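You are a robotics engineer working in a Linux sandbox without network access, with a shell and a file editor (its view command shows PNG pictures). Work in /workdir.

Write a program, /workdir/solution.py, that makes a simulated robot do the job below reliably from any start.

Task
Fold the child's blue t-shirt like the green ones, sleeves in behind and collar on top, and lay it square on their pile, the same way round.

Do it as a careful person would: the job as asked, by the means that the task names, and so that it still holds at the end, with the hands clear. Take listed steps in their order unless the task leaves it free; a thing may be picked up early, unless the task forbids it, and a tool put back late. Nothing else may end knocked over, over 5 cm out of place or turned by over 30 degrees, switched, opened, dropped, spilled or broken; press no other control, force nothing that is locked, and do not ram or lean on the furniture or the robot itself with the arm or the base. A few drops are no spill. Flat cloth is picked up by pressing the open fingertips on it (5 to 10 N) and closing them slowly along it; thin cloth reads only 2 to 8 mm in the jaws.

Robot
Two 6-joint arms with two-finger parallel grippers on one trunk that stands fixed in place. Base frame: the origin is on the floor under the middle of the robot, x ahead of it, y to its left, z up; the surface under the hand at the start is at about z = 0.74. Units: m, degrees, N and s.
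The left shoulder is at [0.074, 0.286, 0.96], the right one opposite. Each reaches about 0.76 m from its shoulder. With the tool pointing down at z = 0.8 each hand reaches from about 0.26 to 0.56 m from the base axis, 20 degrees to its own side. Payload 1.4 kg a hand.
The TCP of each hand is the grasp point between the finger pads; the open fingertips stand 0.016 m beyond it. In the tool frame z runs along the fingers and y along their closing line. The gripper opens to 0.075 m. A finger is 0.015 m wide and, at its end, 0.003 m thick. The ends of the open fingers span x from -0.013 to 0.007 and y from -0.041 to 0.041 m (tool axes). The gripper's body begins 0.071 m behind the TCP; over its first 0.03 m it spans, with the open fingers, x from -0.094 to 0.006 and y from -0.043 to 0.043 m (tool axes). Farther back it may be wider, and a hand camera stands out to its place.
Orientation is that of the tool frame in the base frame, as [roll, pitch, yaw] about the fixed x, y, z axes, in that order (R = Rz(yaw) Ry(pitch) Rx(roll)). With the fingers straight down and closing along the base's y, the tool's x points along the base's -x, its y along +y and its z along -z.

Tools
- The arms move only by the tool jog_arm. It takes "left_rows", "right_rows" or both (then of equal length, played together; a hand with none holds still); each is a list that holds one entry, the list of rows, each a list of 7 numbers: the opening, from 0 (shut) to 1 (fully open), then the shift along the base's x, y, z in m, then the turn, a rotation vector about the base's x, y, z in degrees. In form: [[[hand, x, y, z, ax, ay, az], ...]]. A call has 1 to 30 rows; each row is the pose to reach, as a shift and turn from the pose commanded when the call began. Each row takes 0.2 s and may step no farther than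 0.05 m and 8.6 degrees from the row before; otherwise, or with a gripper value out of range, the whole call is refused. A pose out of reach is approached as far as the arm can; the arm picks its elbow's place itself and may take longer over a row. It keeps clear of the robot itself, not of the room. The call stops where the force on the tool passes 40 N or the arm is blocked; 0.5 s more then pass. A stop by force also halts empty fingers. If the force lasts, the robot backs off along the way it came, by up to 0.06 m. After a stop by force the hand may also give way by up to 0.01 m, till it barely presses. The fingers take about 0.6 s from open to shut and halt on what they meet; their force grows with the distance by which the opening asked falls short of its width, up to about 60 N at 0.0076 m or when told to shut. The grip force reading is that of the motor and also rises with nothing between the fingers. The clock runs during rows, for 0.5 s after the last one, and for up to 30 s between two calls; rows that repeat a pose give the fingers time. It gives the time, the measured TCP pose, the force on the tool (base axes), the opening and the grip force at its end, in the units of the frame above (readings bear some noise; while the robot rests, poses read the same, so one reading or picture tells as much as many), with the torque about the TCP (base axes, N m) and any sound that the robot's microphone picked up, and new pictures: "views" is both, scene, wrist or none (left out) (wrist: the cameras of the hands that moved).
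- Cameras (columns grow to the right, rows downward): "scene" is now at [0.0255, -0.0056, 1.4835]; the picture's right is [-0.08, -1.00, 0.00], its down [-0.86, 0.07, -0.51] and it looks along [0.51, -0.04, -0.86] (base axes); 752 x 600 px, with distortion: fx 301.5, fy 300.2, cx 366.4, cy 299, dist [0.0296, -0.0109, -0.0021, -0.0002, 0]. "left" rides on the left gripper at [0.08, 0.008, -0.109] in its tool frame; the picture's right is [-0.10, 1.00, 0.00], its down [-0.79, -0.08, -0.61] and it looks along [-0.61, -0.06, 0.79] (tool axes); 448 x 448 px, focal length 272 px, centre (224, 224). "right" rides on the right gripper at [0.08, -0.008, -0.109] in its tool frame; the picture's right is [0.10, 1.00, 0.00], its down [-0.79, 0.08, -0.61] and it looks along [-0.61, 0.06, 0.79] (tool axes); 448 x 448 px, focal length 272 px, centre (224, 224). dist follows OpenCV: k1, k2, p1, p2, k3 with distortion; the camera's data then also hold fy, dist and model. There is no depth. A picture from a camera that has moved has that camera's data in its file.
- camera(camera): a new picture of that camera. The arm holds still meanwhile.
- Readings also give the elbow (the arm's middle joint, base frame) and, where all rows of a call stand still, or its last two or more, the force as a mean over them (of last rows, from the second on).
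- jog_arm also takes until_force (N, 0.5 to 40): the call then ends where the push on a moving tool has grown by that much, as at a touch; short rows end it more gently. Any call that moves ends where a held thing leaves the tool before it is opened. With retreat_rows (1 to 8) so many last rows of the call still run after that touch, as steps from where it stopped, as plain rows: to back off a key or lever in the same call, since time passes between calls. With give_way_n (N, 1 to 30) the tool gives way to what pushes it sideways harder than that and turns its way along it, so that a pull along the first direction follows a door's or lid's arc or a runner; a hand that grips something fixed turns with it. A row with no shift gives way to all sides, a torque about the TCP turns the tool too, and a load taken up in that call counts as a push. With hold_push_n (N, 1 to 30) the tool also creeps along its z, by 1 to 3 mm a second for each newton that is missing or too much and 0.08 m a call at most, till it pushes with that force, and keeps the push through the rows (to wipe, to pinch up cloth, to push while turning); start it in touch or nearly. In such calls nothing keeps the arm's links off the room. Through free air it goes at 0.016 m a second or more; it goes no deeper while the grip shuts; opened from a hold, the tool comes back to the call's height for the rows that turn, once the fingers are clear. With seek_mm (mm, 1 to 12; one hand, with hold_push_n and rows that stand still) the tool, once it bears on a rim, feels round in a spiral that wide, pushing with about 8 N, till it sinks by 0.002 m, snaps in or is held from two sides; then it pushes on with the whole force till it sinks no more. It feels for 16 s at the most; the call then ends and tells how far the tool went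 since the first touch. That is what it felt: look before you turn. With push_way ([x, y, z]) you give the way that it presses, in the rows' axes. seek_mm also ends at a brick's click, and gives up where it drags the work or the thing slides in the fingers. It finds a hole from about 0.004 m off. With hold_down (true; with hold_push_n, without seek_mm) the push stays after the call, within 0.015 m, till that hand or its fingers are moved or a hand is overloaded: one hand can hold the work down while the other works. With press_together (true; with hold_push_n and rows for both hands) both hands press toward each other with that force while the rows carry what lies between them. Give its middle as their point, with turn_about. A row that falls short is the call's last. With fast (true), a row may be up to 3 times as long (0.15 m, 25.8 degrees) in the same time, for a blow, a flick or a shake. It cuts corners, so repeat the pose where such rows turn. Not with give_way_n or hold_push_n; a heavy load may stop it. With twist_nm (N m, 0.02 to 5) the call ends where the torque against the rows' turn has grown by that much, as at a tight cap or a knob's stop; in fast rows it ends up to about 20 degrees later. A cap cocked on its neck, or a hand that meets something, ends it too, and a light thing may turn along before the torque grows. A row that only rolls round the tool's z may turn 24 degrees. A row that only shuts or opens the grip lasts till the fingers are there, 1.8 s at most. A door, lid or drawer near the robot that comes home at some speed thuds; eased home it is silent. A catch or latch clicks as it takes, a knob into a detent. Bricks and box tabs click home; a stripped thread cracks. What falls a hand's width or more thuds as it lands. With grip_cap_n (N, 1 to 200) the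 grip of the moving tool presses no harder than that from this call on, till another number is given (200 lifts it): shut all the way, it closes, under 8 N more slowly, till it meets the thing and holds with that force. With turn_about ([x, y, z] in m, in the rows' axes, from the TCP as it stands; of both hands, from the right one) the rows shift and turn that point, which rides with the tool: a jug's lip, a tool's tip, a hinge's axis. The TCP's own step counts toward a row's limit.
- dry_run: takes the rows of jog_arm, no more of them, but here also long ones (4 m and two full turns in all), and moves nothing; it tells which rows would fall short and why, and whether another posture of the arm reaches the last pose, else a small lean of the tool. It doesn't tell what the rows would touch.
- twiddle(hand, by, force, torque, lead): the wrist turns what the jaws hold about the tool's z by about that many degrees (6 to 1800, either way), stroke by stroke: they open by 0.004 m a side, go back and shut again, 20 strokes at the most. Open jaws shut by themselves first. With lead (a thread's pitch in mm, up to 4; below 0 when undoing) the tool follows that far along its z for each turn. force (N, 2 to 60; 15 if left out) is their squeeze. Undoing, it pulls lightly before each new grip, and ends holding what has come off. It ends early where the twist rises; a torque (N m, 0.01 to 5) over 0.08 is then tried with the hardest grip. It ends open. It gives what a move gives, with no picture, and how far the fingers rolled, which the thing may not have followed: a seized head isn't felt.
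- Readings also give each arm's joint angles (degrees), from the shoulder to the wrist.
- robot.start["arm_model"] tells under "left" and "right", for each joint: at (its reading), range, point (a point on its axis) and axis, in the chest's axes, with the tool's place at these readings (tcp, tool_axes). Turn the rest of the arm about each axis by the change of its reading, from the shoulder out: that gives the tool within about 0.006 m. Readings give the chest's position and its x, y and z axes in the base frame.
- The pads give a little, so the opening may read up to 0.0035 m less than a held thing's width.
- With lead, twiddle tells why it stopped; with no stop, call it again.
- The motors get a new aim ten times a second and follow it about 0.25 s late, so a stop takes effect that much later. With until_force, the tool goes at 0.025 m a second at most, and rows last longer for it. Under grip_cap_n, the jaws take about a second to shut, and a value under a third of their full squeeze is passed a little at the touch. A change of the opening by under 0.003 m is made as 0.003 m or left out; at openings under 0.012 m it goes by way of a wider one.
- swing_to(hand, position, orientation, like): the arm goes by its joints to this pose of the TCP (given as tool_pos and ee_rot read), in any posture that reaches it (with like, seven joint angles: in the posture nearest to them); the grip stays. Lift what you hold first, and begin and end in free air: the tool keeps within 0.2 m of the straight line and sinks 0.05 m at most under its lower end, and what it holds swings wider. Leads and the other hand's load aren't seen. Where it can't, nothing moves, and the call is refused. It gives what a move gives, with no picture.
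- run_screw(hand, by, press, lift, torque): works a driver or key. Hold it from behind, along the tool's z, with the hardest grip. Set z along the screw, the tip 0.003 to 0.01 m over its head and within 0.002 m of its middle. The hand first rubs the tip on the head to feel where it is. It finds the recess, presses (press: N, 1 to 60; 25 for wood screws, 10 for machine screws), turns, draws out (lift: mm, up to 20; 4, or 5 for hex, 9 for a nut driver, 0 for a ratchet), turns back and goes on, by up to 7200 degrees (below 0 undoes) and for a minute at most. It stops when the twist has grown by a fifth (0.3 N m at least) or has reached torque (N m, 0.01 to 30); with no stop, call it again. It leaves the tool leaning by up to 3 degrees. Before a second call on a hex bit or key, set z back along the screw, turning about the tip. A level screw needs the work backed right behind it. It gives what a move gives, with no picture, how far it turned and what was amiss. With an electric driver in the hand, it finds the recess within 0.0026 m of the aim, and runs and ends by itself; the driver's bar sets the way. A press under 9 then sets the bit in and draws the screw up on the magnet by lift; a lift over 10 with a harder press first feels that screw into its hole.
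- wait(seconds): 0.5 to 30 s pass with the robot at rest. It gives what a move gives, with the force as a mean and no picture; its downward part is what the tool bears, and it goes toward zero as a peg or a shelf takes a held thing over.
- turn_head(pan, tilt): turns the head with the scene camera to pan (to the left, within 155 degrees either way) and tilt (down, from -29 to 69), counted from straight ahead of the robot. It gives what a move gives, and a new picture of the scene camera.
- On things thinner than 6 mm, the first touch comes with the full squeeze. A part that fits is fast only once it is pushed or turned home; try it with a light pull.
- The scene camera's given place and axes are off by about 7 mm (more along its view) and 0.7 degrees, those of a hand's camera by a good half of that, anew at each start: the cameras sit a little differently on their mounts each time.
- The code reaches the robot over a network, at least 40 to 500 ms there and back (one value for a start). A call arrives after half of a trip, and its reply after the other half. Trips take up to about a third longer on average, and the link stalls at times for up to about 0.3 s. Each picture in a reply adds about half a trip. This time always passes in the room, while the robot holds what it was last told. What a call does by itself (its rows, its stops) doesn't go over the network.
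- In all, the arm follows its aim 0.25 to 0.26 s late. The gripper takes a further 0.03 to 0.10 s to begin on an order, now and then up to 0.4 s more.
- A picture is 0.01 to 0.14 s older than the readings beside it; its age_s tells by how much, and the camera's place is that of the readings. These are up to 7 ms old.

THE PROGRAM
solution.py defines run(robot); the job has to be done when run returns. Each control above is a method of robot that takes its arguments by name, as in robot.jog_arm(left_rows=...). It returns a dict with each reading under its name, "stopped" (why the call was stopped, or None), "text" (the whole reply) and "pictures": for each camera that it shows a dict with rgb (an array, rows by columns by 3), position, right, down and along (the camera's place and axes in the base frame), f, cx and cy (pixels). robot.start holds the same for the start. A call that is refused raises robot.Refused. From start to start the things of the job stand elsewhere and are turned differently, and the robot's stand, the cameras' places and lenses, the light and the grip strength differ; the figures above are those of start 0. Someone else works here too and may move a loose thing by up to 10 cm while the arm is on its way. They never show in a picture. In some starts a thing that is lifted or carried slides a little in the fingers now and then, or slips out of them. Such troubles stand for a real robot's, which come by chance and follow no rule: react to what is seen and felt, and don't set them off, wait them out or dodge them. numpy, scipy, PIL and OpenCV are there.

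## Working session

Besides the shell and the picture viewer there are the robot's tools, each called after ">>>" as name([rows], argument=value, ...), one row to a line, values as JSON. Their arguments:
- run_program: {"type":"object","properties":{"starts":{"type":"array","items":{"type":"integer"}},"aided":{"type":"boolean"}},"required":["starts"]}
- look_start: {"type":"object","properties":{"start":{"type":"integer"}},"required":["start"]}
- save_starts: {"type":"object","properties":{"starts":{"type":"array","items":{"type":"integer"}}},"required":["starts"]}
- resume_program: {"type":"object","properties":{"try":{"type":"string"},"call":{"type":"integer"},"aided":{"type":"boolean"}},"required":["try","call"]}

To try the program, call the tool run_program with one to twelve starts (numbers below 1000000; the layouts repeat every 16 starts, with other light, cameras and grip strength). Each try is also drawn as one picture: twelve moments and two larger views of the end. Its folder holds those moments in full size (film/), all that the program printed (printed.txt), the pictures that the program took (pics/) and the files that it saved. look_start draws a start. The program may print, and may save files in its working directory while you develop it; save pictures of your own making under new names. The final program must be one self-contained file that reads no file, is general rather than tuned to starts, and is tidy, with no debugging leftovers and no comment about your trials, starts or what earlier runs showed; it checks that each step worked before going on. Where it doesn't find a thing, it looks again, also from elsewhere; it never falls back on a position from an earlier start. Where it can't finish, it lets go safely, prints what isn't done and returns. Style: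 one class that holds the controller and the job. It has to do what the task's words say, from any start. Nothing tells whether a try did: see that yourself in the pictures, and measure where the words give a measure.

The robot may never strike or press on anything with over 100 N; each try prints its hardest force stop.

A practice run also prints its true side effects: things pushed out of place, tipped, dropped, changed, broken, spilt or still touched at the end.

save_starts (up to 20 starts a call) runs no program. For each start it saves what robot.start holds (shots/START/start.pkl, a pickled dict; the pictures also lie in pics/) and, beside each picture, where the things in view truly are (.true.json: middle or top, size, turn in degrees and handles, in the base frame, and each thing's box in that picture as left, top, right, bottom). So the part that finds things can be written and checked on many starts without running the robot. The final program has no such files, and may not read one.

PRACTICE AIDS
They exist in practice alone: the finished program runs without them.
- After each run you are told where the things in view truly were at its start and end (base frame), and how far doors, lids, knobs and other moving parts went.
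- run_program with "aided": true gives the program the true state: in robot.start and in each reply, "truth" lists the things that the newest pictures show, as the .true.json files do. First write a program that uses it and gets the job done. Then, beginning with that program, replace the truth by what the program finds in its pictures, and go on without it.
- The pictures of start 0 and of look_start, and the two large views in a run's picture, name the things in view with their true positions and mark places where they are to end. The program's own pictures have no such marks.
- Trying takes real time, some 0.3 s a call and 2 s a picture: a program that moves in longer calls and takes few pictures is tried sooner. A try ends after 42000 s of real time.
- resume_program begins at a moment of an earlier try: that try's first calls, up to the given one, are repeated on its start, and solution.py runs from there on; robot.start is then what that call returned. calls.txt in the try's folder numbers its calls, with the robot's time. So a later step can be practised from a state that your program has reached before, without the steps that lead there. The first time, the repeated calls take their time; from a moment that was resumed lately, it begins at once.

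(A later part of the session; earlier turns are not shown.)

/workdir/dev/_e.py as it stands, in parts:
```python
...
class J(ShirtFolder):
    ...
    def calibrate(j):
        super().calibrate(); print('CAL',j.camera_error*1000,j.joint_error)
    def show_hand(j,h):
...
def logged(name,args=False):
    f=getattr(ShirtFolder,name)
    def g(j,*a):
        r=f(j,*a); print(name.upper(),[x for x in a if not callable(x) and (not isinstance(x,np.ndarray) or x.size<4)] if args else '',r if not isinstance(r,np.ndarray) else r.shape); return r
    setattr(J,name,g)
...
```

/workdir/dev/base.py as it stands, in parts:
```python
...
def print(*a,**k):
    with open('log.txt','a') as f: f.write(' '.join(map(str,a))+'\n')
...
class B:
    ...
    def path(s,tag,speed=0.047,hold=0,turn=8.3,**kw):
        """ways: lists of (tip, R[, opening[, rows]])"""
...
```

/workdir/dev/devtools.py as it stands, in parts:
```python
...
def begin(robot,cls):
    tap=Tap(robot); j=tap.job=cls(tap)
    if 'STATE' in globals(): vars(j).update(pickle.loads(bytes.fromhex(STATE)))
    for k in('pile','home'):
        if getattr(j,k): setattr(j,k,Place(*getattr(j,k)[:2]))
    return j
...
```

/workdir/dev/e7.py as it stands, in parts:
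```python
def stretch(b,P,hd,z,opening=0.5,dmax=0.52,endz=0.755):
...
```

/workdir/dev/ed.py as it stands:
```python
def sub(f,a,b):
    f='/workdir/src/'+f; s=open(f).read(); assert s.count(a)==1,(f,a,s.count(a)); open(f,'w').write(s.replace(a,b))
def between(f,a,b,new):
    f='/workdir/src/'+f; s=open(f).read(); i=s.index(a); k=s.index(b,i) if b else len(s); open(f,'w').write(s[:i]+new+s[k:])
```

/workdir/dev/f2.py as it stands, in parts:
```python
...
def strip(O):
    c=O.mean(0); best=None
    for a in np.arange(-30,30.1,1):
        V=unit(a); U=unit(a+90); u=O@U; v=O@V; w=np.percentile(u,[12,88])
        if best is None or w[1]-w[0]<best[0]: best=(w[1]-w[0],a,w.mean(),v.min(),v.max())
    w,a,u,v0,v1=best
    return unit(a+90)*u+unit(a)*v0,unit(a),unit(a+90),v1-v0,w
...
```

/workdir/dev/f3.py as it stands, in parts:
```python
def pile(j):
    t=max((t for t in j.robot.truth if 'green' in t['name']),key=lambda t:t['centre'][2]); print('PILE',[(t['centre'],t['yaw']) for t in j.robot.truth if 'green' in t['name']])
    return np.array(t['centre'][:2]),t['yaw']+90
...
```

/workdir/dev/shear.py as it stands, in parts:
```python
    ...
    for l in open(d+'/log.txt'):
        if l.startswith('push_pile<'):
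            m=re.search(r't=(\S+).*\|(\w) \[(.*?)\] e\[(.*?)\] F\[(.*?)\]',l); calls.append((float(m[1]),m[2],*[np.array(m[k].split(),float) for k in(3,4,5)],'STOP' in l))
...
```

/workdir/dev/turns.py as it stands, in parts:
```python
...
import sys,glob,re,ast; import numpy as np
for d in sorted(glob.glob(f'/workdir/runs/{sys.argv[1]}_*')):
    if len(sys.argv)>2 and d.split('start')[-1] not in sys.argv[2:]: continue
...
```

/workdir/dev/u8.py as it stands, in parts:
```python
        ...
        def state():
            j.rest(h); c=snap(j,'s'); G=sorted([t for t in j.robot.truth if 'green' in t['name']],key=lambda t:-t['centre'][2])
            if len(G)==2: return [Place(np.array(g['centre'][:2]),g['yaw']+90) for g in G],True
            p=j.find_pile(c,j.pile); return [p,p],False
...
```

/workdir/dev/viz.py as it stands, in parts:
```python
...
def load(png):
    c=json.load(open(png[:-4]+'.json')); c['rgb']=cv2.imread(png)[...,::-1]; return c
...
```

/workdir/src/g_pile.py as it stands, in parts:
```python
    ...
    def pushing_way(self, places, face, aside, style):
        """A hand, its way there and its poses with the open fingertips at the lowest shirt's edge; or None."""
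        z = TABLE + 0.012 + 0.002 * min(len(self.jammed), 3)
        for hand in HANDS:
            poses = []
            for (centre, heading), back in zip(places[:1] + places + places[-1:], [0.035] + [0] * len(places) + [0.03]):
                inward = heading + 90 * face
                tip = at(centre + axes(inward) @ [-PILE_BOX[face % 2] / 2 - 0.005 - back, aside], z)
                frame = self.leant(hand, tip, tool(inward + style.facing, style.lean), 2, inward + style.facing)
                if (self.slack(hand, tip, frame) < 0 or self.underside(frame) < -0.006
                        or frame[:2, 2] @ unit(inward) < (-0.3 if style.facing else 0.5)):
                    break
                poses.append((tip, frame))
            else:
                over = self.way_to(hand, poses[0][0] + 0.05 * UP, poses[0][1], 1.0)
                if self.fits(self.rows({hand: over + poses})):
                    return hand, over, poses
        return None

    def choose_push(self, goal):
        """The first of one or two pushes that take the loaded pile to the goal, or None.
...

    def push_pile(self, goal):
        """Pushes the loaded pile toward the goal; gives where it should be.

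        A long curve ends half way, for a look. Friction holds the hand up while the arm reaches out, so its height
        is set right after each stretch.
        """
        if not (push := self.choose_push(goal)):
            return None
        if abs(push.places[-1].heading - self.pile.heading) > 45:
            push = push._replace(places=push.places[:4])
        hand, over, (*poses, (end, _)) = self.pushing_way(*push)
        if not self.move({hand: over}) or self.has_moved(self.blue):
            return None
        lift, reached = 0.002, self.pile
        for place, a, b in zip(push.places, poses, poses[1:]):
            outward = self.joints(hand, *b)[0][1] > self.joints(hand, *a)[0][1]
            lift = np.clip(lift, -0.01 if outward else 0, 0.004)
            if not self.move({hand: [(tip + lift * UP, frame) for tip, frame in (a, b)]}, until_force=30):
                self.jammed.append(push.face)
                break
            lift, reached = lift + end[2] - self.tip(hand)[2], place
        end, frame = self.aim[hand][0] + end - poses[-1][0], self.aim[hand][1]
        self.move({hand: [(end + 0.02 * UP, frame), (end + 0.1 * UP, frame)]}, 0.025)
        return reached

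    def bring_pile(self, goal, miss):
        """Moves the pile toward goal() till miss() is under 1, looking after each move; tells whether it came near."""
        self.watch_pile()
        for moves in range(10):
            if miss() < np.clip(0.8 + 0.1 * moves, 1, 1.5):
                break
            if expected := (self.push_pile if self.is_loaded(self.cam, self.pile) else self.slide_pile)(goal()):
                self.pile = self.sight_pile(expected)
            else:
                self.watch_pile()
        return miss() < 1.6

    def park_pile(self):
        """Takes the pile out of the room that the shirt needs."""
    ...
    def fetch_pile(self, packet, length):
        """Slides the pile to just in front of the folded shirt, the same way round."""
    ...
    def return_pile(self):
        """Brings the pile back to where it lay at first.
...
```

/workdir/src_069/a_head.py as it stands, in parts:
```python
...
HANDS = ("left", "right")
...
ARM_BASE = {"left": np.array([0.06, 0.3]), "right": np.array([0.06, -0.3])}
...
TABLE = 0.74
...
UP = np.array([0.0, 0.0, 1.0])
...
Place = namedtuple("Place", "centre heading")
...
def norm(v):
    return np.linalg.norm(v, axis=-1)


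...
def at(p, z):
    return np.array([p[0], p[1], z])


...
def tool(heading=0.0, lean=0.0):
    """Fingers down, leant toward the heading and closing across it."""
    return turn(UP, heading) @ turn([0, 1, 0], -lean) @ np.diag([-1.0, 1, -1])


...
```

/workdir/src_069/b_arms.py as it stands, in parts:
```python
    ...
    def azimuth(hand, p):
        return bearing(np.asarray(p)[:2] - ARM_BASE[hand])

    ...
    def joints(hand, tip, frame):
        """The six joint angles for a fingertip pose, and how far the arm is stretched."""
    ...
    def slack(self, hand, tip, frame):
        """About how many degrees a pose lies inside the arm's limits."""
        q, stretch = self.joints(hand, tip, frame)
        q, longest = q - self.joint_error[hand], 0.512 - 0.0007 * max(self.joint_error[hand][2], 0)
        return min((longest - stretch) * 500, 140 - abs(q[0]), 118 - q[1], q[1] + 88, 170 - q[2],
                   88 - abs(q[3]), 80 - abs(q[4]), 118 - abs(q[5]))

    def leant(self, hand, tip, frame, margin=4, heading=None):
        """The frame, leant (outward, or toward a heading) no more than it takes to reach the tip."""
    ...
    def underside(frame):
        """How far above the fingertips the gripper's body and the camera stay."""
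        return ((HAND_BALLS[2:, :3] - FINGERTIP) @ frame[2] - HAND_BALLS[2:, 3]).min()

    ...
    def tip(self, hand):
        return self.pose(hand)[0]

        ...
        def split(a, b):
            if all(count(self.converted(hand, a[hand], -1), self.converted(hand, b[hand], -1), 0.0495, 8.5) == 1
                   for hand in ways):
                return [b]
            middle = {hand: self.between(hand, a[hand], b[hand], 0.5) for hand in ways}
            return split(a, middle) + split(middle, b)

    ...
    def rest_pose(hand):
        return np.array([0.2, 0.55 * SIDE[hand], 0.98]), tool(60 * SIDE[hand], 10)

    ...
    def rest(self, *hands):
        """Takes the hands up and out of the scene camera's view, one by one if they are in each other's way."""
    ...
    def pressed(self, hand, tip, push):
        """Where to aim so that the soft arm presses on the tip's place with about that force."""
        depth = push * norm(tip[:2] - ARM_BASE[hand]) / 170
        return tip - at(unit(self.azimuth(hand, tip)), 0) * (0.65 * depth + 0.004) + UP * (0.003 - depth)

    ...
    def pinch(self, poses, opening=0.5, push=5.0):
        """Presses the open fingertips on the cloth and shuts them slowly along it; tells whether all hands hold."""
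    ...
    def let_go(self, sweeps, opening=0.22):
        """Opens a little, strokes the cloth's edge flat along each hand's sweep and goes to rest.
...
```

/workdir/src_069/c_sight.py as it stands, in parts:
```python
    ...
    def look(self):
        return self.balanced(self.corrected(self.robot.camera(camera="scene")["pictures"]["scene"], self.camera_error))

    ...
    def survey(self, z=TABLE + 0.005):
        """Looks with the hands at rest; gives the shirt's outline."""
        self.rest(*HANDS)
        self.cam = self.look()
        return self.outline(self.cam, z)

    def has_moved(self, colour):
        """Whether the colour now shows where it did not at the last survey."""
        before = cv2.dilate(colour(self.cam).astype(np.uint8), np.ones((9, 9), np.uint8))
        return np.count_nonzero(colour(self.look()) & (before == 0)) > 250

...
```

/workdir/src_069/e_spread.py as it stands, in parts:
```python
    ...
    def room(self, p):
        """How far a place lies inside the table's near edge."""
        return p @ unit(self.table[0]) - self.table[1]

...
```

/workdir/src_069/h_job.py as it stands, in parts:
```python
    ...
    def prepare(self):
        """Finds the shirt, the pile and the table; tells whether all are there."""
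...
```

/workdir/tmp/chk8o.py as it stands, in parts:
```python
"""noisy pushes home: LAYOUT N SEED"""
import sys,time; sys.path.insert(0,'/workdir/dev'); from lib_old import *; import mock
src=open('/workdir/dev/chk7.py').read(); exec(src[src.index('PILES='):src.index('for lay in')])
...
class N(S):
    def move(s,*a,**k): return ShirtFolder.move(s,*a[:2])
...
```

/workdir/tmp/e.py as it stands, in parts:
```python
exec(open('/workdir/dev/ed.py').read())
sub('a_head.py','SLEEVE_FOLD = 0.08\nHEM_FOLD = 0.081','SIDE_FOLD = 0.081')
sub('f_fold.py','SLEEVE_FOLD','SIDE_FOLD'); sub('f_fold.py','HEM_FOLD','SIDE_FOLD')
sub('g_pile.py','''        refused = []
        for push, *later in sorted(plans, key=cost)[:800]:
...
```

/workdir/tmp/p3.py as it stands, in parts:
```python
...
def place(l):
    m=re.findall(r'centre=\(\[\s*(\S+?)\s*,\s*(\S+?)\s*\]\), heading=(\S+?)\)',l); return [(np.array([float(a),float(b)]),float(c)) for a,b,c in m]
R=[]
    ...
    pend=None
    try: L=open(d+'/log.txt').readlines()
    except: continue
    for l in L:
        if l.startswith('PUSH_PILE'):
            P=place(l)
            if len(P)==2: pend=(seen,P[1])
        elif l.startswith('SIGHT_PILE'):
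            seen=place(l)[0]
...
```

```bash
cd /workdir; python - <<'E'
exec(open('dev/ed.py').read())
sub('g_pile.py','z = TABLE + 0.012 + 0.002 * min(len(self.jammed), 3)','z = TABLE + 0.01 + 0.002 * min(len(self.jammed), 3)')
between('g_pile.py','    def push_pile(self, goal):','    def bring_pile(','''    def feel_table(self, hand, tip, frame):
        """Touches the table under the tip; gives how much higher than expected it reads in this posture."""
        spot = at(tip, TABLE)
        if self.room(tip[:2]) < 0.01 or not self.move({hand: [(tip, frame), (self.pressed(hand, spot, 6), frame, None, 3)]}):
            return 0.0
        level = self.tip(hand)[2] - TABLE
        return level if abs(level) < 0.012 else 0.0

    def push_pile(self, goal):
        """Pushes the loaded pile toward the goal; gives where it should be.

        A long curve ends half way, for a look. Friction holds the hand up while the arm reaches out, so its height
        is set right after each stretch.
        """
        if not (push := self.choose_push(goal)):
            return None
        if abs(push.places[-1].heading - self.pile.heading) > 45:
            push = push._replace(places=push.places[:4])
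        hand, over, (*poses, (end, _)) = self.pushing_way(*push)
        if not self.move({hand: over}) or self.has_moved(self.blue):
            return None
        level, lift, reached = self.feel_table(hand, *poses[0]), 0.002, self.pile
        for place, a, b in zip(push.places, poses, poses[1:]):
            outward = self.joints(hand, *b)[0][1] > self.joints(hand, *a)[0][1]
            lift = np.clip(lift, -0.01 if outward else -0.002, 0.004)
            if not self.move({hand: [(tip + (level + lift) * UP, frame) for tip, frame in (a, b)]}, until_force=30):
                self.jammed.append(push.face)
                break
            lift, reached = lift + level + end[2] - self.tip(hand)[2], place
            level *= math.exp(-norm(b[0] - a[0]) / 0.25)
        end, frame = self.aim[hand][0] + end - poses[-1][0], self.aim[hand][1]
        self.move({hand: [(end + 0.02 * UP, frame), (end + 0.1 * UP, frame)]}, 0.025)
        return reached

''')
E
cat > dev/x3.py <<'E'
logged('feel_table'); logged('choose_push')
def run(robot):
    j=begin(robot,J)
    try:
        j.prepare(); print('PARK',j.park_pile()); side=-1 if j.origin[1]>0.05 else 1
        def away(q):
          for _ in range(2):
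            O=j.survey(); c=O.mean(axis=0)
            if norm(c-q)<0.12: break
            h=min(HANDS,key=lambda h:max(norm(c-ARM_BASE[h]),norm(q-ARM_BASE[h]))); fr=j.leant(h,at(c,0.76),tool(j.azimuth(h,c))); fq=tool(j.azimuth(h,q))
            j.pinch({h:(at(c,0.755),fr)},0.7,3); j.move({h:[(at(c,0.95),fr),(at(q,0.93),fq),(at(q,0.8),fq)]}); j.let_go({h:np.zeros(2)},0.8)
        away(j.spot(0.3,0.42) if abs(j.origin[1])<0.05 else np.array([0.45,0.0]) if side>0 else np.array([0.72,0.42]))
        tw=[-12,0,8][int(j.camera_error[0]*1e7)%3]
        j.fetch_pile(Place(j.spot(0.32),j.heading+tw),0.22)
        j.is_loaded=lambda c,p: sys._getframe(1).f_code.co_name=='bring_pile'
        j.return_pile(); j.rest(*HANDS); print('END',j.pile,j.home)
    except Exception: print(traceback.format_exc())
E
cat dev/hdr.py dev/x3.py > dev/_e.py; python dev/mk2.py _e.py
```

```text
(no output)
```

>>> run_program(starts=[1033,1045,1029,1041,1025,1036,1037,1023,405,421,396,397], aided=true)

```text
start 1033: the program ran to its end; ended at 383 s after 192 calls; force stops 0; side effects: none; picture: runs/071_start1033/film.png
truly, at the start (base frame, m): blue t-shirt middle [0.454, -0.022, 0.766], its own corners (two of the hem, then the upper outer ends) [[0.472, -0.027, 0.741], [0.432, 0.027, 0.741], [0.407, 0.06, 0.745], [0.527, -0.089, 0.741]], the middle of its top edge [0.442, 0.092, 0.741], 24% lying open; folded green t-shirt middle [0.462, -0.37, 0.771], turned -86.0 degrees; folded green t-shirt middle [0.462, -0.365, 0.75], turned -89.0 degrees
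truly, at the end (base frame, m): blue t-shirt middle [0.614, 0.419, 0.767], its own corners (two of the hem, then the upper outer ends) [[0.647, 0.361, 0.741], [0.583, 0.372, 0.741], [0.555, 0.388, 0.741], [0.67, 0.476, 0.741]], the middle of its top edge [0.521, 0.428, 0.742], 22% lying open; folded green t-shirt middle [0.437, -0.355, 0.771], turned -98.0 degrees; folded green t-shirt middle [0.443, -0.363, 0.75], turned -99.0 degrees

start 1045: the program ran to its end; ended at 235 s after 143 calls; force stops 0; side effects: none; picture: runs/071_start1045/film.png
truly, at the start (base frame, m): blue t-shirt middle [0.461, 0.237, 0.766], its own corners (two of the hem, then the upper outer ends) [[0.477, 0.247, 0.741], [0.411, 0.257, 0.741], [0.369, 0.263, 0.745], [0.56, 0.242, 0.741]], the middle of its top edge [0.372, 0.31, 0.741], 24% lying open
truly, at the end (base frame, m): blue t-shirt middle [0.747, 0.42, 0.772], its own corners (two of the hem, then the upper outer ends) [[0.801, 0.405, 0.742], [0.811, 0.363, 0.741], [0.747, 0.37, 0.741], [0.797, 0.484, 0.741]], the middle of its top edge [0.686, 0.384, 0.745], 19% lying open

start 1029: the program ran to its end; ended at 341 s after 163 calls; force stops 0; side effects: none; picture: runs/071_start1029/film.png
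truly, at the start (base frame, m): blue t-shirt middle [0.461, 0.237, 0.766], its own corners (two of the hem, then the upper outer ends) [[0.477, 0.247, 0.741], [0.411, 0.257, 0.741], [0.369, 0.263, 0.745], [0.56, 0.242, 0.741]], the middle of its top edge [0.372, 0.31, 0.741], 24% lying open
truly, at the end (base frame, m): blue t-shirt middle [0.744, 0.413, 0.774], its own corners (two of the hem, then the upper outer ends) [[0.795, 0.384, 0.741], [0.809, 0.359, 0.742], [0.722, 0.398, 0.741], [0.782, 0.457, 0.741]], the middle of its top edge [0.692, 0.364, 0.741], 17% lying open

start 1041: the program ran to its end; ended at 324 s after 156 calls; force stops 0; side effects: none; picture: runs/071_start1041/film.png
truly, at the start (base frame, m): blue t-shirt middle [0.412, -0.279, 0.766], its own corners (two of the hem, then the upper outer ends) [[0.421, -0.296, 0.741], [0.435, -0.23, 0.741], [0.443, -0.189, 0.745], [0.412, -0.378, 0.741]], the middle of its top edge [0.49, -0.194, 0.741], 24% lying open; folded green t-shirt middle [0.137, -0.625, 0.771], turned -134.0 degrees; folded green t-shirt middle [0.138, -0.622, 0.75], turned -137.0 degrees
truly, at the end (base frame, m): blue t-shirt middle [0.446, -0.01, 0.764], its own corners (two of the hem, then the upper outer ends) [[0.431, -0.156, 0.742], [0.429, -0.101, 0.742], [0.446, 0.015, 0.741], [0.518, -0.061, 0.741]], the middle of its top edge [0.473, 0.096, 0.73], 25% lying open; folded green t-shirt middle [0.139, -0.616, 0.771], turned -154.0 degrees; folded green t-shirt middle [0.144, -0.622, 0.75], turned -143.0 degrees

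start 1025: the program ran to its end; ended at 248 s after 154 calls; force stops 0; side effects: none; picture: runs/071_start1025/film.png
truly, at the start (base frame, m): blue t-shirt middle [0.412, -0.279, 0.766], its own corners (two of the hem, then the upper outer ends) [[0.421, -0.296, 0.741], [0.435, -0.23, 0.741], [0.443, -0.189, 0.745], [0.412, -0.378, 0.741]], the middle of its top edge [0.49, -0.194, 0.741], 24% lying open; folded green t-shirt middle [0.137, -0.625, 0.771], turned -134.0 degrees; folded green t-shirt middle [0.138, -0.622, 0.75], turned -137.0 degrees
truly, at the end (base frame, m): blue t-shirt middle [0.445, 0.0, 0.763], its own corners (two of the hem, then the upper outer ends) [[0.425, -0.138, 0.745], [0.436, -0.095, 0.741], [0.46, 0.0, 0.741], [0.544, -0.038, 0.741]], the middle of its top edge [0.458, 0.105, 0.729], 24% lying open; folded green t-shirt middle [0.148, -0.635, 0.771], turned -155.0 degrees; folded green t-shirt middle [0.153, -0.637, 0.75], turned -154.0 degrees

start 1036: the program ran to its end; ended at 218 s after 143 calls; force stops 0; side effects: none; picture: runs/071_start1036/film.png
truly, at the start (base frame, m): blue t-shirt middle [0.433, -0.046, 0.766], its own corners (two of the hem, then the upper outer ends) [[0.452, -0.049, 0.741], [0.407, 0.0, 0.741], [0.378, 0.031, 0.745], [0.513, -0.105, 0.741]], the middle of its top edge [0.409, 0.066, 0.741], 24% lying open; folded green t-shirt middle [0.536, -0.441, 0.771], turned -117.0 degrees; folded green t-shirt middle [0.534, -0.432, 0.75], turned -120.0 degrees
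truly, at the end (base frame, m): blue t-shirt middle [0.609, 0.408, 0.764], its own corners (two of the hem, then the upper outer ends) [[0.601, 0.366, 0.741], [0.56, 0.361, 0.741], [0.583, 0.388, 0.746], [0.664, 0.473, 0.741]], the middle of its top edge [0.53, 0.409, 0.742], 25% lying open; folded green t-shirt middle [0.522, -0.424, 0.771], turned -100.0 degrees; folded green t-shirt middle [0.525, -0.43, 0.75], turned -99.0 degrees

start 1037: the program ran to its end; ended at 269 s after 155 calls; force stops 0; side effects: none; picture: runs/071_start1037/film.png
truly, at the start (base frame, m): blue t-shirt middle [0.435, 0.222, 0.766], its own corners (two of the hem, then the upper outer ends) [[0.451, 0.21, 0.741], [0.434, 0.275, 0.741], [0.423, 0.316, 0.745], [0.478, 0.132, 0.741]], the middle of its top edge [0.467, 0.332, 0.741], 24% lying open; folded green t-shirt middle [0.538, -0.224, 0.771], turned -66.0 degrees; folded green t-shirt middle [0.536, -0.222, 0.75], turned -69.0 degrees
truly, at the end (base frame, m): blue t-shirt middle [0.614, 0.393, 0.771], its own corners (two of the hem, then the upper outer ends) [[0.625, 0.348, 0.741], [0.573, 0.377, 0.741], [0.601, 0.41, 0.741], [0.706, 0.396, 0.741]], the middle of its top edge [0.587, 0.497, 0.742], 20% lying open

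start 1023: the program ran to its end; ended at 219 s after 118 calls; force stops 0; side effects: none; picture: runs/071_start1023/film.png
truly, at the start (base frame, m): blue t-shirt middle [0.456, -0.132, 0.766], its own corners (two of the hem, then the upper outer ends) [[0.472, -0.143, 0.741], [0.45, -0.079, 0.741], [0.437, -0.039, 0.745], [0.505, -0.218, 0.741]], the middle of its top edge [0.48, -0.02, 0.741], 24% lying open; folded green t-shirt middle [0.498, -0.471, 0.771], turned -72.0 degrees; folded green t-shirt middle [0.496, -0.465, 0.75], turned -74.0 degrees
truly, at the end (base frame, m): blue t-shirt middle [0.579, 0.418, 0.766], its own corners (two of the hem, then the upper outer ends) [[0.65, 0.313, 0.742], [0.572, 0.371, 0.741], [0.514, 0.416, 0.741], [0.662, 0.467, 0.741]], the middle of its top edge [0.51, 0.441, 0.742], 23% lying open; folded green t-shirt middle [0.529, -0.464, 0.771], turned -75.0 degrees; folded green t-shirt middle [0.532, -0.453, 0.75], turned -71.0 degrees

start 405: the program ran to its end; ended at 314 s after 165 calls; force stops 0; side effects: none; picture: runs/071_start405/film.png
truly, at the start (base frame, m): blue t-shirt middle [0.461, 0.237, 0.766], its own corners (two of the hem, then the upper outer ends) [[0.477, 0.247, 0.741], [0.411, 0.257, 0.741], [0.369, 0.263, 0.745], [0.56, 0.242, 0.741]], the middle of its top edge [0.372, 0.31, 0.741], 24% lying open
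truly, at the end (base frame, m): blue t-shirt middle [0.746, 0.41, 0.772], its own corners (two of the hem, then the upper outer ends) [[0.767, 0.397, 0.741], [0.775, 0.366, 0.741], [0.739, 0.362, 0.741], [0.796, 0.481, 0.741]], the middle of its top edge [0.682, 0.362, 0.742], 19% lying open

start 421: the program ran to its end; ended at 258 s after 144 calls; force stops 0; side effects: none; picture: runs/071_start421/film.png
truly, at the start (base frame, m): blue t-shirt middle [0.461, 0.237, 0.766], its own corners (two of the hem, then the upper outer ends) [[0.477, 0.247, 0.741], [0.411, 0.257, 0.741], [0.369, 0.263, 0.745], [0.56, 0.242, 0.741]], the middle of its top edge [0.372, 0.31, 0.741], 24% lying open
truly, at the end (base frame, m): blue t-shirt middle [0.74, 0.414, 0.774], its own corners (two of the hem, then the upper outer ends) [[0.785, 0.397, 0.741], [0.785, 0.353, 0.742], [0.727, 0.358, 0.756], [0.752, 0.465, 0.741]], the middle of its top edge [0.676, 0.368, 0.742], 18% lying open

start 396: the program ran to its end; ended at 297 s after 173 calls; force stops 0; side effects: none; picture: runs/071_start396/film.png
truly, at the start (base frame, m): blue t-shirt middle [0.433, -0.046, 0.766], its own corners (two of the hem, then the upper outer ends) [[0.452, -0.049, 0.741], [0.407, 0.0, 0.741], [0.378, 0.031, 0.745], [0.513, -0.105, 0.741]], the middle of its top edge [0.409, 0.066, 0.741], 24% lying open; folded green t-shirt middle [0.536, -0.441, 0.771], turned -117.0 degrees; folded green t-shirt middle [0.534, -0.432, 0.75], turned -120.0 degrees
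truly, at the end (base frame, m): blue t-shirt middle [0.612, 0.41, 0.768], its own corners (two of the hem, then the upper outer ends) [[0.658, 0.366, 0.741], [0.589, 0.36, 0.742], [0.563, 0.384, 0.746], [0.658, 0.485, 0.741]], the middle of its top edge [0.497, 0.403, 0.742], 22% lying open; folded green t-shirt middle [0.519, -0.428, 0.771], turned -130.0 degrees; folded green t-shirt middle [0.516, -0.426, 0.75], turned -130.0 degrees

start 397: the program ran to its end; ended at 249 s after 157 calls; force stops 0; side effects: none; picture: runs/071_start397/film.png
truly, at the start (base frame, m): blue t-shirt middle [0.436, 0.221, 0.766], its own corners (two of the hem, then the upper outer ends) [[0.451, 0.21, 0.741], [0.434, 0.275, 0.741], [0.423, 0.316, 0.745], [0.478, 0.132, 0.741]], the middle of its top edge [0.468, 0.332, 0.741], 24% lying open; folded green t-shirt middle [0.538, -0.224, 0.771], turned -66.0 degrees; folded green t-shirt middle [0.535, -0.222, 0.75], turned -69.0 degrees
truly, at the end (base frame, m): blue t-shirt middle [0.609, 0.4, 0.77], its own corners (two of the hem, then the upper outer ends) [[0.614, 0.348, 0.741], [0.568, 0.38, 0.741], [0.596, 0.399, 0.746], [0.697, 0.387, 0.741]], the middle of its top edge [0.595, 0.503, 0.742], 21% lying open
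```

```bash
cd /workdir; cat > dev/pb.py <<'E'
"""pb.py RUN: pushes with heights and the shift between the green shirts"""
import glob,re,sys,numpy as np
def place(l):
    m=re.findall(r'centre=\(\[\s*(\S+?)\s*,\s*(\S+?)\s*\]\), heading=(\S+?)\)',l); return [np.array([float(a)*1000,float(b)*1000,float(c)]).round().astype(int) for a,b,c in m]
for d in sorted(glob.glob(f'/workdir/runs/{sys.argv[1]}_*')):
    print(d.split('start')[1]); Z=[]; sh=None; pend=None
    for l in open(d+'/log.txt'):
        if m:=re.search(r'pic\d+ truth.*(\[\(\[.*)$',l):
            g=eval(m[1]); sh=np.round([*(np.subtract(g[0][0],g[1][0])*1000),g[0][1]-g[1][1]]).astype(int) if len(g)==2 else None
        if l.startswith('CHOOSE_PUSH'): m=re.search(r'face=(\d).*facing=(\d+)',l); Z=[m[1]+'ab'[m[2]=='0'] if m else 'NONE']
        if l.startswith('FEEL_TABLE'): Z.append('L%d'%round(float(l.split()[1])*1000))
        if l.startswith('push_pile<'):
            m=re.search(r'\|(.) \[([^\]]*)\] e\[([^\]]*)\] F\[([^\]]*)\]',l); z=float(m[2].split()[2])*1000-740
            Z.append(('%d'%z+('/F%s'%m[4].split()[2] if int(m[4].split()[2])>5 else '') if z<50 else m[1])+('STOP' if 'STOP' in l else ''))
        elif 'STOP' in l or 'Trace' in l: print('   ',l[:150].strip())
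        if l.startswith('PUSH_PILE'): pend=place(l)[-1]
        if l.startswith('SIGHT_PILE'):
            if pend is not None: print('  ',seen,*Z[:-1],'err',place(l)[0]-pend,'shear',sh); pend=None
            seen=place(l)[0]
        if l.startswith('END'): p=place(l); print('   END',p[0]-p[1])
E
python dev/pb.py 071
```

```text
1023
   [342 -14  -6] 3a r L7 20 12 19 17 17 16 16 err [9 7 2] shear None
   [ 422 -217   35] 3a r r L1 12 13 13 13 13 14 15 err [35 12 11] shear [ -3 -11  -4]
   [ 533 -464   19] err [35 12  3] shear [ -3 -11  -4]
   [ 533 -464   19] err [35 12  2] shear [ -3 -11  -4]
   [ 533 -464   18] err [35 12  2] shear [ -3 -11  -4]
   [ 533 -464   18] err [35 12  3] shear [ -3 -11  -4]
   [ 533 -464   19] err [35 11  3] shear [ -3 -11  -4]
   END [35 11  3]
1025
   [ 351 -263   23] 2a r L3 12 13 12 12 12 13 12 err [2 3 8] shear [ 4 -7  1]
   [ 325 -273   24] 3a r r L3 15 12 12 12 err [19 -2  2] shear [-2  0 -1]
   [ 337 -460  -16] 3a r L2 14 13 11 9 err [ 2  3 -1] shear [-6  2 -1]
   [ 283 -537  -45] 3a r L2 13 12 13 12 11 10 12 err [ 7 -4 -2] shear [-5  2 -1]
   END [ 13 -13 -16]
1029
   [380 290 -33] 1a l l L1 11 12 11 10 10 11 10 err [10 -3  5] shear [6 0 3]
   [417 375  -6] 3a l L1 12 11 10 11 11 11 11 err [-10  -5   1] shear [6 0 3]
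   [453 200  28] 3b l L5 17 17 20 22/F6 23/F6 25 27/F6 err [17 29  4] shear [6 0 3]
   END [ 16  15 -10]
1033
   [354  30 -17] 3a r L-2 11 5 10 8 err [ -4 -16   2] shear [ 0 -5  3]
   [ 353 -138   12] 3a r r L-3 8 6 9 8 9 9 9 err [-12 -11   1] shear [-1 -7  3]
   [ 426 -391   18] 2a r L0 14 8 14 11 10 10 10 err [ 5 -2  5] shear [ -7 -12   3]
   [ 398 -402   14] 2a r L-1 10 12 3 14 7 13 5 err [1 2 6] shear [ -7 -12   3]
   [ 365 -409   12] 0a r L0 r err [0 1 0] shear [ -7 -12   3]
   [ 365 -408   12] 3a r r L0 13 14 12 12 14 11 12 err [-16  14  -3] shear [-6 -6  4]
   [ 348 -548  -27] 1a r L5 18 17 16 17 17 16 16 err [15 15  5] shear [-4 -1  1]
   [ 380 -498  -31] 1a r L5 19 18 15 16 14 16 15 err [-9  6  4] shear [-6  8  1]
   END [-19  11 -10]
1036
   [339  -5   4] 3a r L4 16 10 13 14 err [ 6  3 -1] shear [ 2 -9  3]
   [363 -98  26] 3a r r L3 14 12 11 11 13 11 12 err [-10  -9  -2] shear [ 2 -9  3]
   [ 439 -223   35] 3a r r L1 13 13 13 13 13 13 13 err [-2  8  5] shear [-3 -6 -1]
   [ 522 -449    0] 1a r L2 15 9 13 10 12 11 12 err [-2 -6  1] shear [-3  6 -1]
   END [-10  14  19]
1037
   [335  -4   4] 3a r L0 13 7 11 10 err [-9 10 -2] shear [1 1 3]
   [360 -79  27] 3b l L0 12 10 11 11/F10 11/F16 12/F23 13/F25 err [-30  28   0] shear [1 1 3]
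   [ 420 -131   60] 3a r r L0 13 12 12 11 12 12 12 err [4 2 9] shear [1 1 3]
   [ 544 -216   47] 1a r L3 18 14 12 12 16 12 9 err [ 2 -4  3] shear [1 1 3]
   END [-14  22  15]
1041
   [ 381 -349   28] 1a r L3 12 13 12 12 13 12 12 err [-1 -7  1] shear [7 0 0]
   [ 368 -290    2] 3a r L3 14 13 13 15 err [20 -1  1] shear [-3  0 -5]
   [ 325 -486  -27] 3a r L2 14 14 14 14 15 16/F6 17/F9 err [ 36 -32   9] shear [-10   1 -11]
   [ 196 -664  -50] 2a r L7 19 16 17 14 15 18 10 err [  5   9 -12] shear [ -5   6 -11]
   END [  5   9 -13]
1045
   [356 242 -16] 1a l l L2 14 14 11 12 11 13 10 err [-7 -4  3] shear [ 7 -2  1]
   [361 367  18] 3a l L1 15 8 11 11 11 11 12 err [-12  -8   0] shear [ 7 -2  1]
   [423 218  28] 3b l L5 17 17 19 21/F6 23/F6 25/F6 27 err [15 30  1] shear [ 7 -2  1]
   END [ 10  13 -12]
396
   [337  -3   4] 3a r L3 13 9 14 12 err [ 6  3 -1] shear [ 2 -9  3]
   [362 -96  26] 3a r r L3 15 11 12 14 10 15 15 err [-7 -2  0] shear [ 2 -9  3]
   [ 442 -215   37] 3a r r L1 14 13 9 10 12 10 9 err [-7 -3 -1] shear [ 2 -9  3]
   [ 471 -263   29] 3a r r L1 12 12 12 12 5 11 11 err [-21   8  -1] shear [-1 -4  3]
   [ 492 -445  -15] 3a r L2 12 16 13 13 14 14 14 err [0 7 2] shear [-2 -8  3]
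   [ 482 -476  -23] 1a r L2 18 16 14 14 15 14 15 err [0 1 1] shear [ 3 -2  0]
   END [-16  13 -12]
397
   [341 -39  16] 3b l L0 13 7 9 11 11/F13 12/F21 13/F25 err [-36  31   1] shear [ 2 -2  3]
   [ 415 -127   61] 3a r r L0 12 13 11 10 10 10 10 err [-7  1  5] shear [ 2 -2  3]
   [ 532 -217   42] 1a r L3 13 12 12 14 12 13 14 err [2 1 5] shear [ 2 -2  3]
   [ 515 -196   40] 3a r r L1 15 12 10 11 11 10 11 err [-9  6  2] shear [ 2 -2  3]
   END [-11   4  16]
405
   [353 255 -13] 1a l l L1 13 14 10 11 11 10 11 err [-5 -6  4] shear [ 7 -2  3]
   [351 376  23] 3a l L1 14 10 11 11 11 11 11 err [-6 -7  1] shear [ 5 -2  3]
   [388 293  27] 3b l L6 17 19 20/F7 21/F6 23/F7 24/F6 26/F6 err [25 45  5] shear [ 5 -2  3]
   [693 -21  64] err [29 48 -9] shear [ 5 -2  3]
   [693 -21  64] err [ 29  48 -10] shear [ 5 -2  3]
   [693 -21  63] err [29 49 -9] shear [ 5 -2  3]
   [693 -20  64] err [ 29  48 -10] shear [ 5 -2  3]
   [693 -21  63] err [ 29  48 -10] shear [ 5 -2  3]
   [693 -21  63] err [ 29  48 -10] shear [ 5 -2  3]
   [693 -21  63] err [29 49 -9] shear [ 5 -2  3]
   END [24 32 -9]
421
   [381 288 -39] 1a l l L1 13 13 10 11 10 10 10 err [-5  1  1] shear [6 0 2]
   [429 372 -14] 3a l L1 11 12 10 12 11 11 10 err [-17 -10  -1] shear [6 0 2]
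   [445 194  25] 3b l L5 18 17 20 21 22/F6 23/F6 25 err [14 31  1] shear [6 0 2]
   END [ 9 14 -9]
```

```bash
cd /workdir; grep -h -A11 -m1 "facing=0" runs/071_start397/log.txt | cut -c1-900; grep -h -A11 -m1 "facing=0" runs/071_start405/log.txt | cut -c1-130;  cat > tmp/f10.py <<'E'
import sys,time; sys.path.insert(0,'/workdir/dev'); from lib import *; import mock
for d in('397','1037','405','1029'):
    l=[l for l in open(f'/workdir/runs/071_start{d}/log.txt') if 'facing=0' in l][0]
    p=eval(l[len('CHOOSE_PUSH'):].replace('centre=(','centre=np.array('))
    f=open(f'/workdir/runs/071_start{d}/state.pkl','rb')
    while f.peek(1): st=pickle.load(f)[1]
    j.joint_error=st['joint_error']; j.aim={h:j.rest_pose(h) for h in HANDS}
    h,o,P=j.pushing_way(*p); print(d,h,[(round(np.degrees(np.arccos(-f[2,2]))),round(j.underside(f)*1000),round(j.slack(h,t,f))) for t,f in P]); print(np.round([j.joints(h,t,f)[0] for t,f in P[3:8]]))
E
python tmp/f10.py
```

```text
CHOOSE_PUSH  Push(places=[Place(centre=([ 0.341, -0.039]), heading=15.797), Place(centre=([ 0.353, -0.064]), heading=23.125), Place(centre=([ 0.367, -0.088]), heading=30.454), Place(centre=([ 0.385, -0.109]), heading=37.783), Place(centre=([ 0.405, -0.128]), heading=45.112), Place(centre=([ 0.427, -0.145]), heading=52.441), Place(centre=([ 0.451, -0.158]), heading=59.770)], face=3, aside=-0.056, style=Style(facing=0, lean=37, cost=0.9))
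push_pile<g t=134.5 w=369 |l [0.251 0.076 0.822] e[1 1 2] F[0 0 2] w75.0
FEEL_TABLE  0.0
push_pile<g t=139.7 w=373 |l [0.26  0.041 0.753] e[ 0 -1  1] F[0 1 1] w75.0
push_pile<g t=142.1 w=376 |l [0.26  0.008 0.747] e[-1  3 -1] F[0 2 2] w75.0
push_pile<g t=144.5 w=380 |l [ 0.267 -0.027  0.749] e[-1  4 -2] F[-2  3  3] w75.0
push_pile<g t=147.0 w=384 |l [ 0.277 -0.061  0.751] e[-2  4 -1] F[1 2 2] w75.0
push_pile<g t=149.4 w=387 |l [ 0.28  -0.07   0.751] e[-14  28   1] F[-5 12 13] w74.6
push_pile<g t=151.8 w=389 |l [ 0.28  -0.07   0.752] e[-33  59   2] F[-10  19  21] w74.2
push_pile<g t=154.2 w=393 |l [ 0.282 -0.071  0.753] e[-54  86   6] F[-9 15 25] w74.0
push_pile<g t=155.5 w=395 |l [ 0.308 -0.135  0.769] e[ -3   7 -78] F[0 3 2] w75.0
     > left hand out of reach, approached as far as the arm can: row 3 (row 3: the arm would meet the robot's body; short by 0.021 m and 0.0 degrees)
CHOOSE_PUSH  Push(places=[Place(centre=([0.388, 0.293]), heading=26.903), Place(centre=([0.42 , 0.223]), heading=32.265), Place(ce
push_pile<g t=237.9 w=574 |l [0.321 0.411 0.821] e[0 1 1] F[-1 -1  3] w75.1
feel_table<g t=239.6 w=576 |l [0.319 0.411 0.746] e[ 7  5 13] F[ 1  5 10] w74.7
FEEL_TABLE  0.00600845923699489
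push_pile<g t=242.7 w=578 |l [0.338 0.378 0.757] e[ 1 -1 -1] F[ 0  1 -1] w75.1
push_pile<g t=246.6 w=584 |l [0.364 0.308 0.759] e[3 4 3] F[1 3 0] w75.1
push_pile<g t=250.6 w=591 |l [0.406 0.235 0.76 ] e[13  3 10] F[-2  2  7] w74.7
push_pile<g t=254.7 w=599 |l [0.449 0.168 0.761] e[19  6 18] F[0 2 6] w75.1
push_pile<g t=258.6 w=607 |l [0.492 0.102 0.763] e[18  5 20] F[-3  2  7] w75.1
push_pile<g t=262.6 w=614 |l [0.539 0.041 0.764] e[15  5 23] F[-4  4  6] w75.1
push_pile<g t=266.5 w=622 |l [ 0.593 -0.017  0.766] e[13  3 25] F[-5  3  6] w75.1
push_pile<g t=268.3 w=624 |l [ 0.552 -0.003  0.836] e[-2  2 -5] F[ 6 -3 -2] w75.1
397 left [(37, 27, 14), (37, 27, 21), (37, 27, 26), (37, 27, 34), (37, 27, 43), (37, 27, 54), (37, 27, 64), (37, 27, 52), (37, 27, 59)]
[[-57.  27. 136. -20.  -1.   2.]
 [-60.  32. 127. -15.   5.  -7.]
 [-62.  37. 116.  -8.  10. -14.]
 [-63.  43. 103.  -1.  15. -21.]
 [-63.  50.  89.   8.  19. -27.]]
1037 left [(37, 27, 22), (37, 27, 31), (37, 27, 37), (37, 27, 44), (37, 27, 52), (37, 27, 61), (37, 27, 63), (37, 27, 51), (37, 27, 59)]
[[-61.  32. 126. -15.   5.  -7.]
 [-62.  36. 118. -10.   9. -13.]
 [-63.  40. 109.  -4.  13. -18.]
 [-64.  45.  99.   2.  16. -23.]
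 [-63.  50.  89.   9.  19. -28.]]
405 left [(37, 27, 16), (37, 27, 25), (37, 27, 30), (37, 27, 30), (37, 27, 39), (37, 27, 54), (37, 27, 59), (37, 27, 21), (37, 27, 36)]
[[ -2.  23. 140.  -8. -28.  44.]
 [-14.  29. 131. -12. -19.  27.]
 [-23.  37. 116.  -8. -11.  15.]
 [-29.  48.  94.   1.  -5.   6.]
 [-32.  64.  63.  16.   0.  -1.]]
1029 left [(37, 27, 38), (37, 27, 39), (37, 27, 37), (37, 27, 41), (37, 27, 51), (37, 27, 64), (37, 27, 50), (37, 27, 21), (37, 27, 36)]
[[-12.  30. 128.  -8. -22.  33.]
 [-20.  35. 119.  -8. -15.  21.]
 [-26.  42. 106.  -4.  -9.  12.]
 [-30.  51.  88.   4.  -3.   4.]
 [-33.  64.  63.  16.   2.  -2.]]
```

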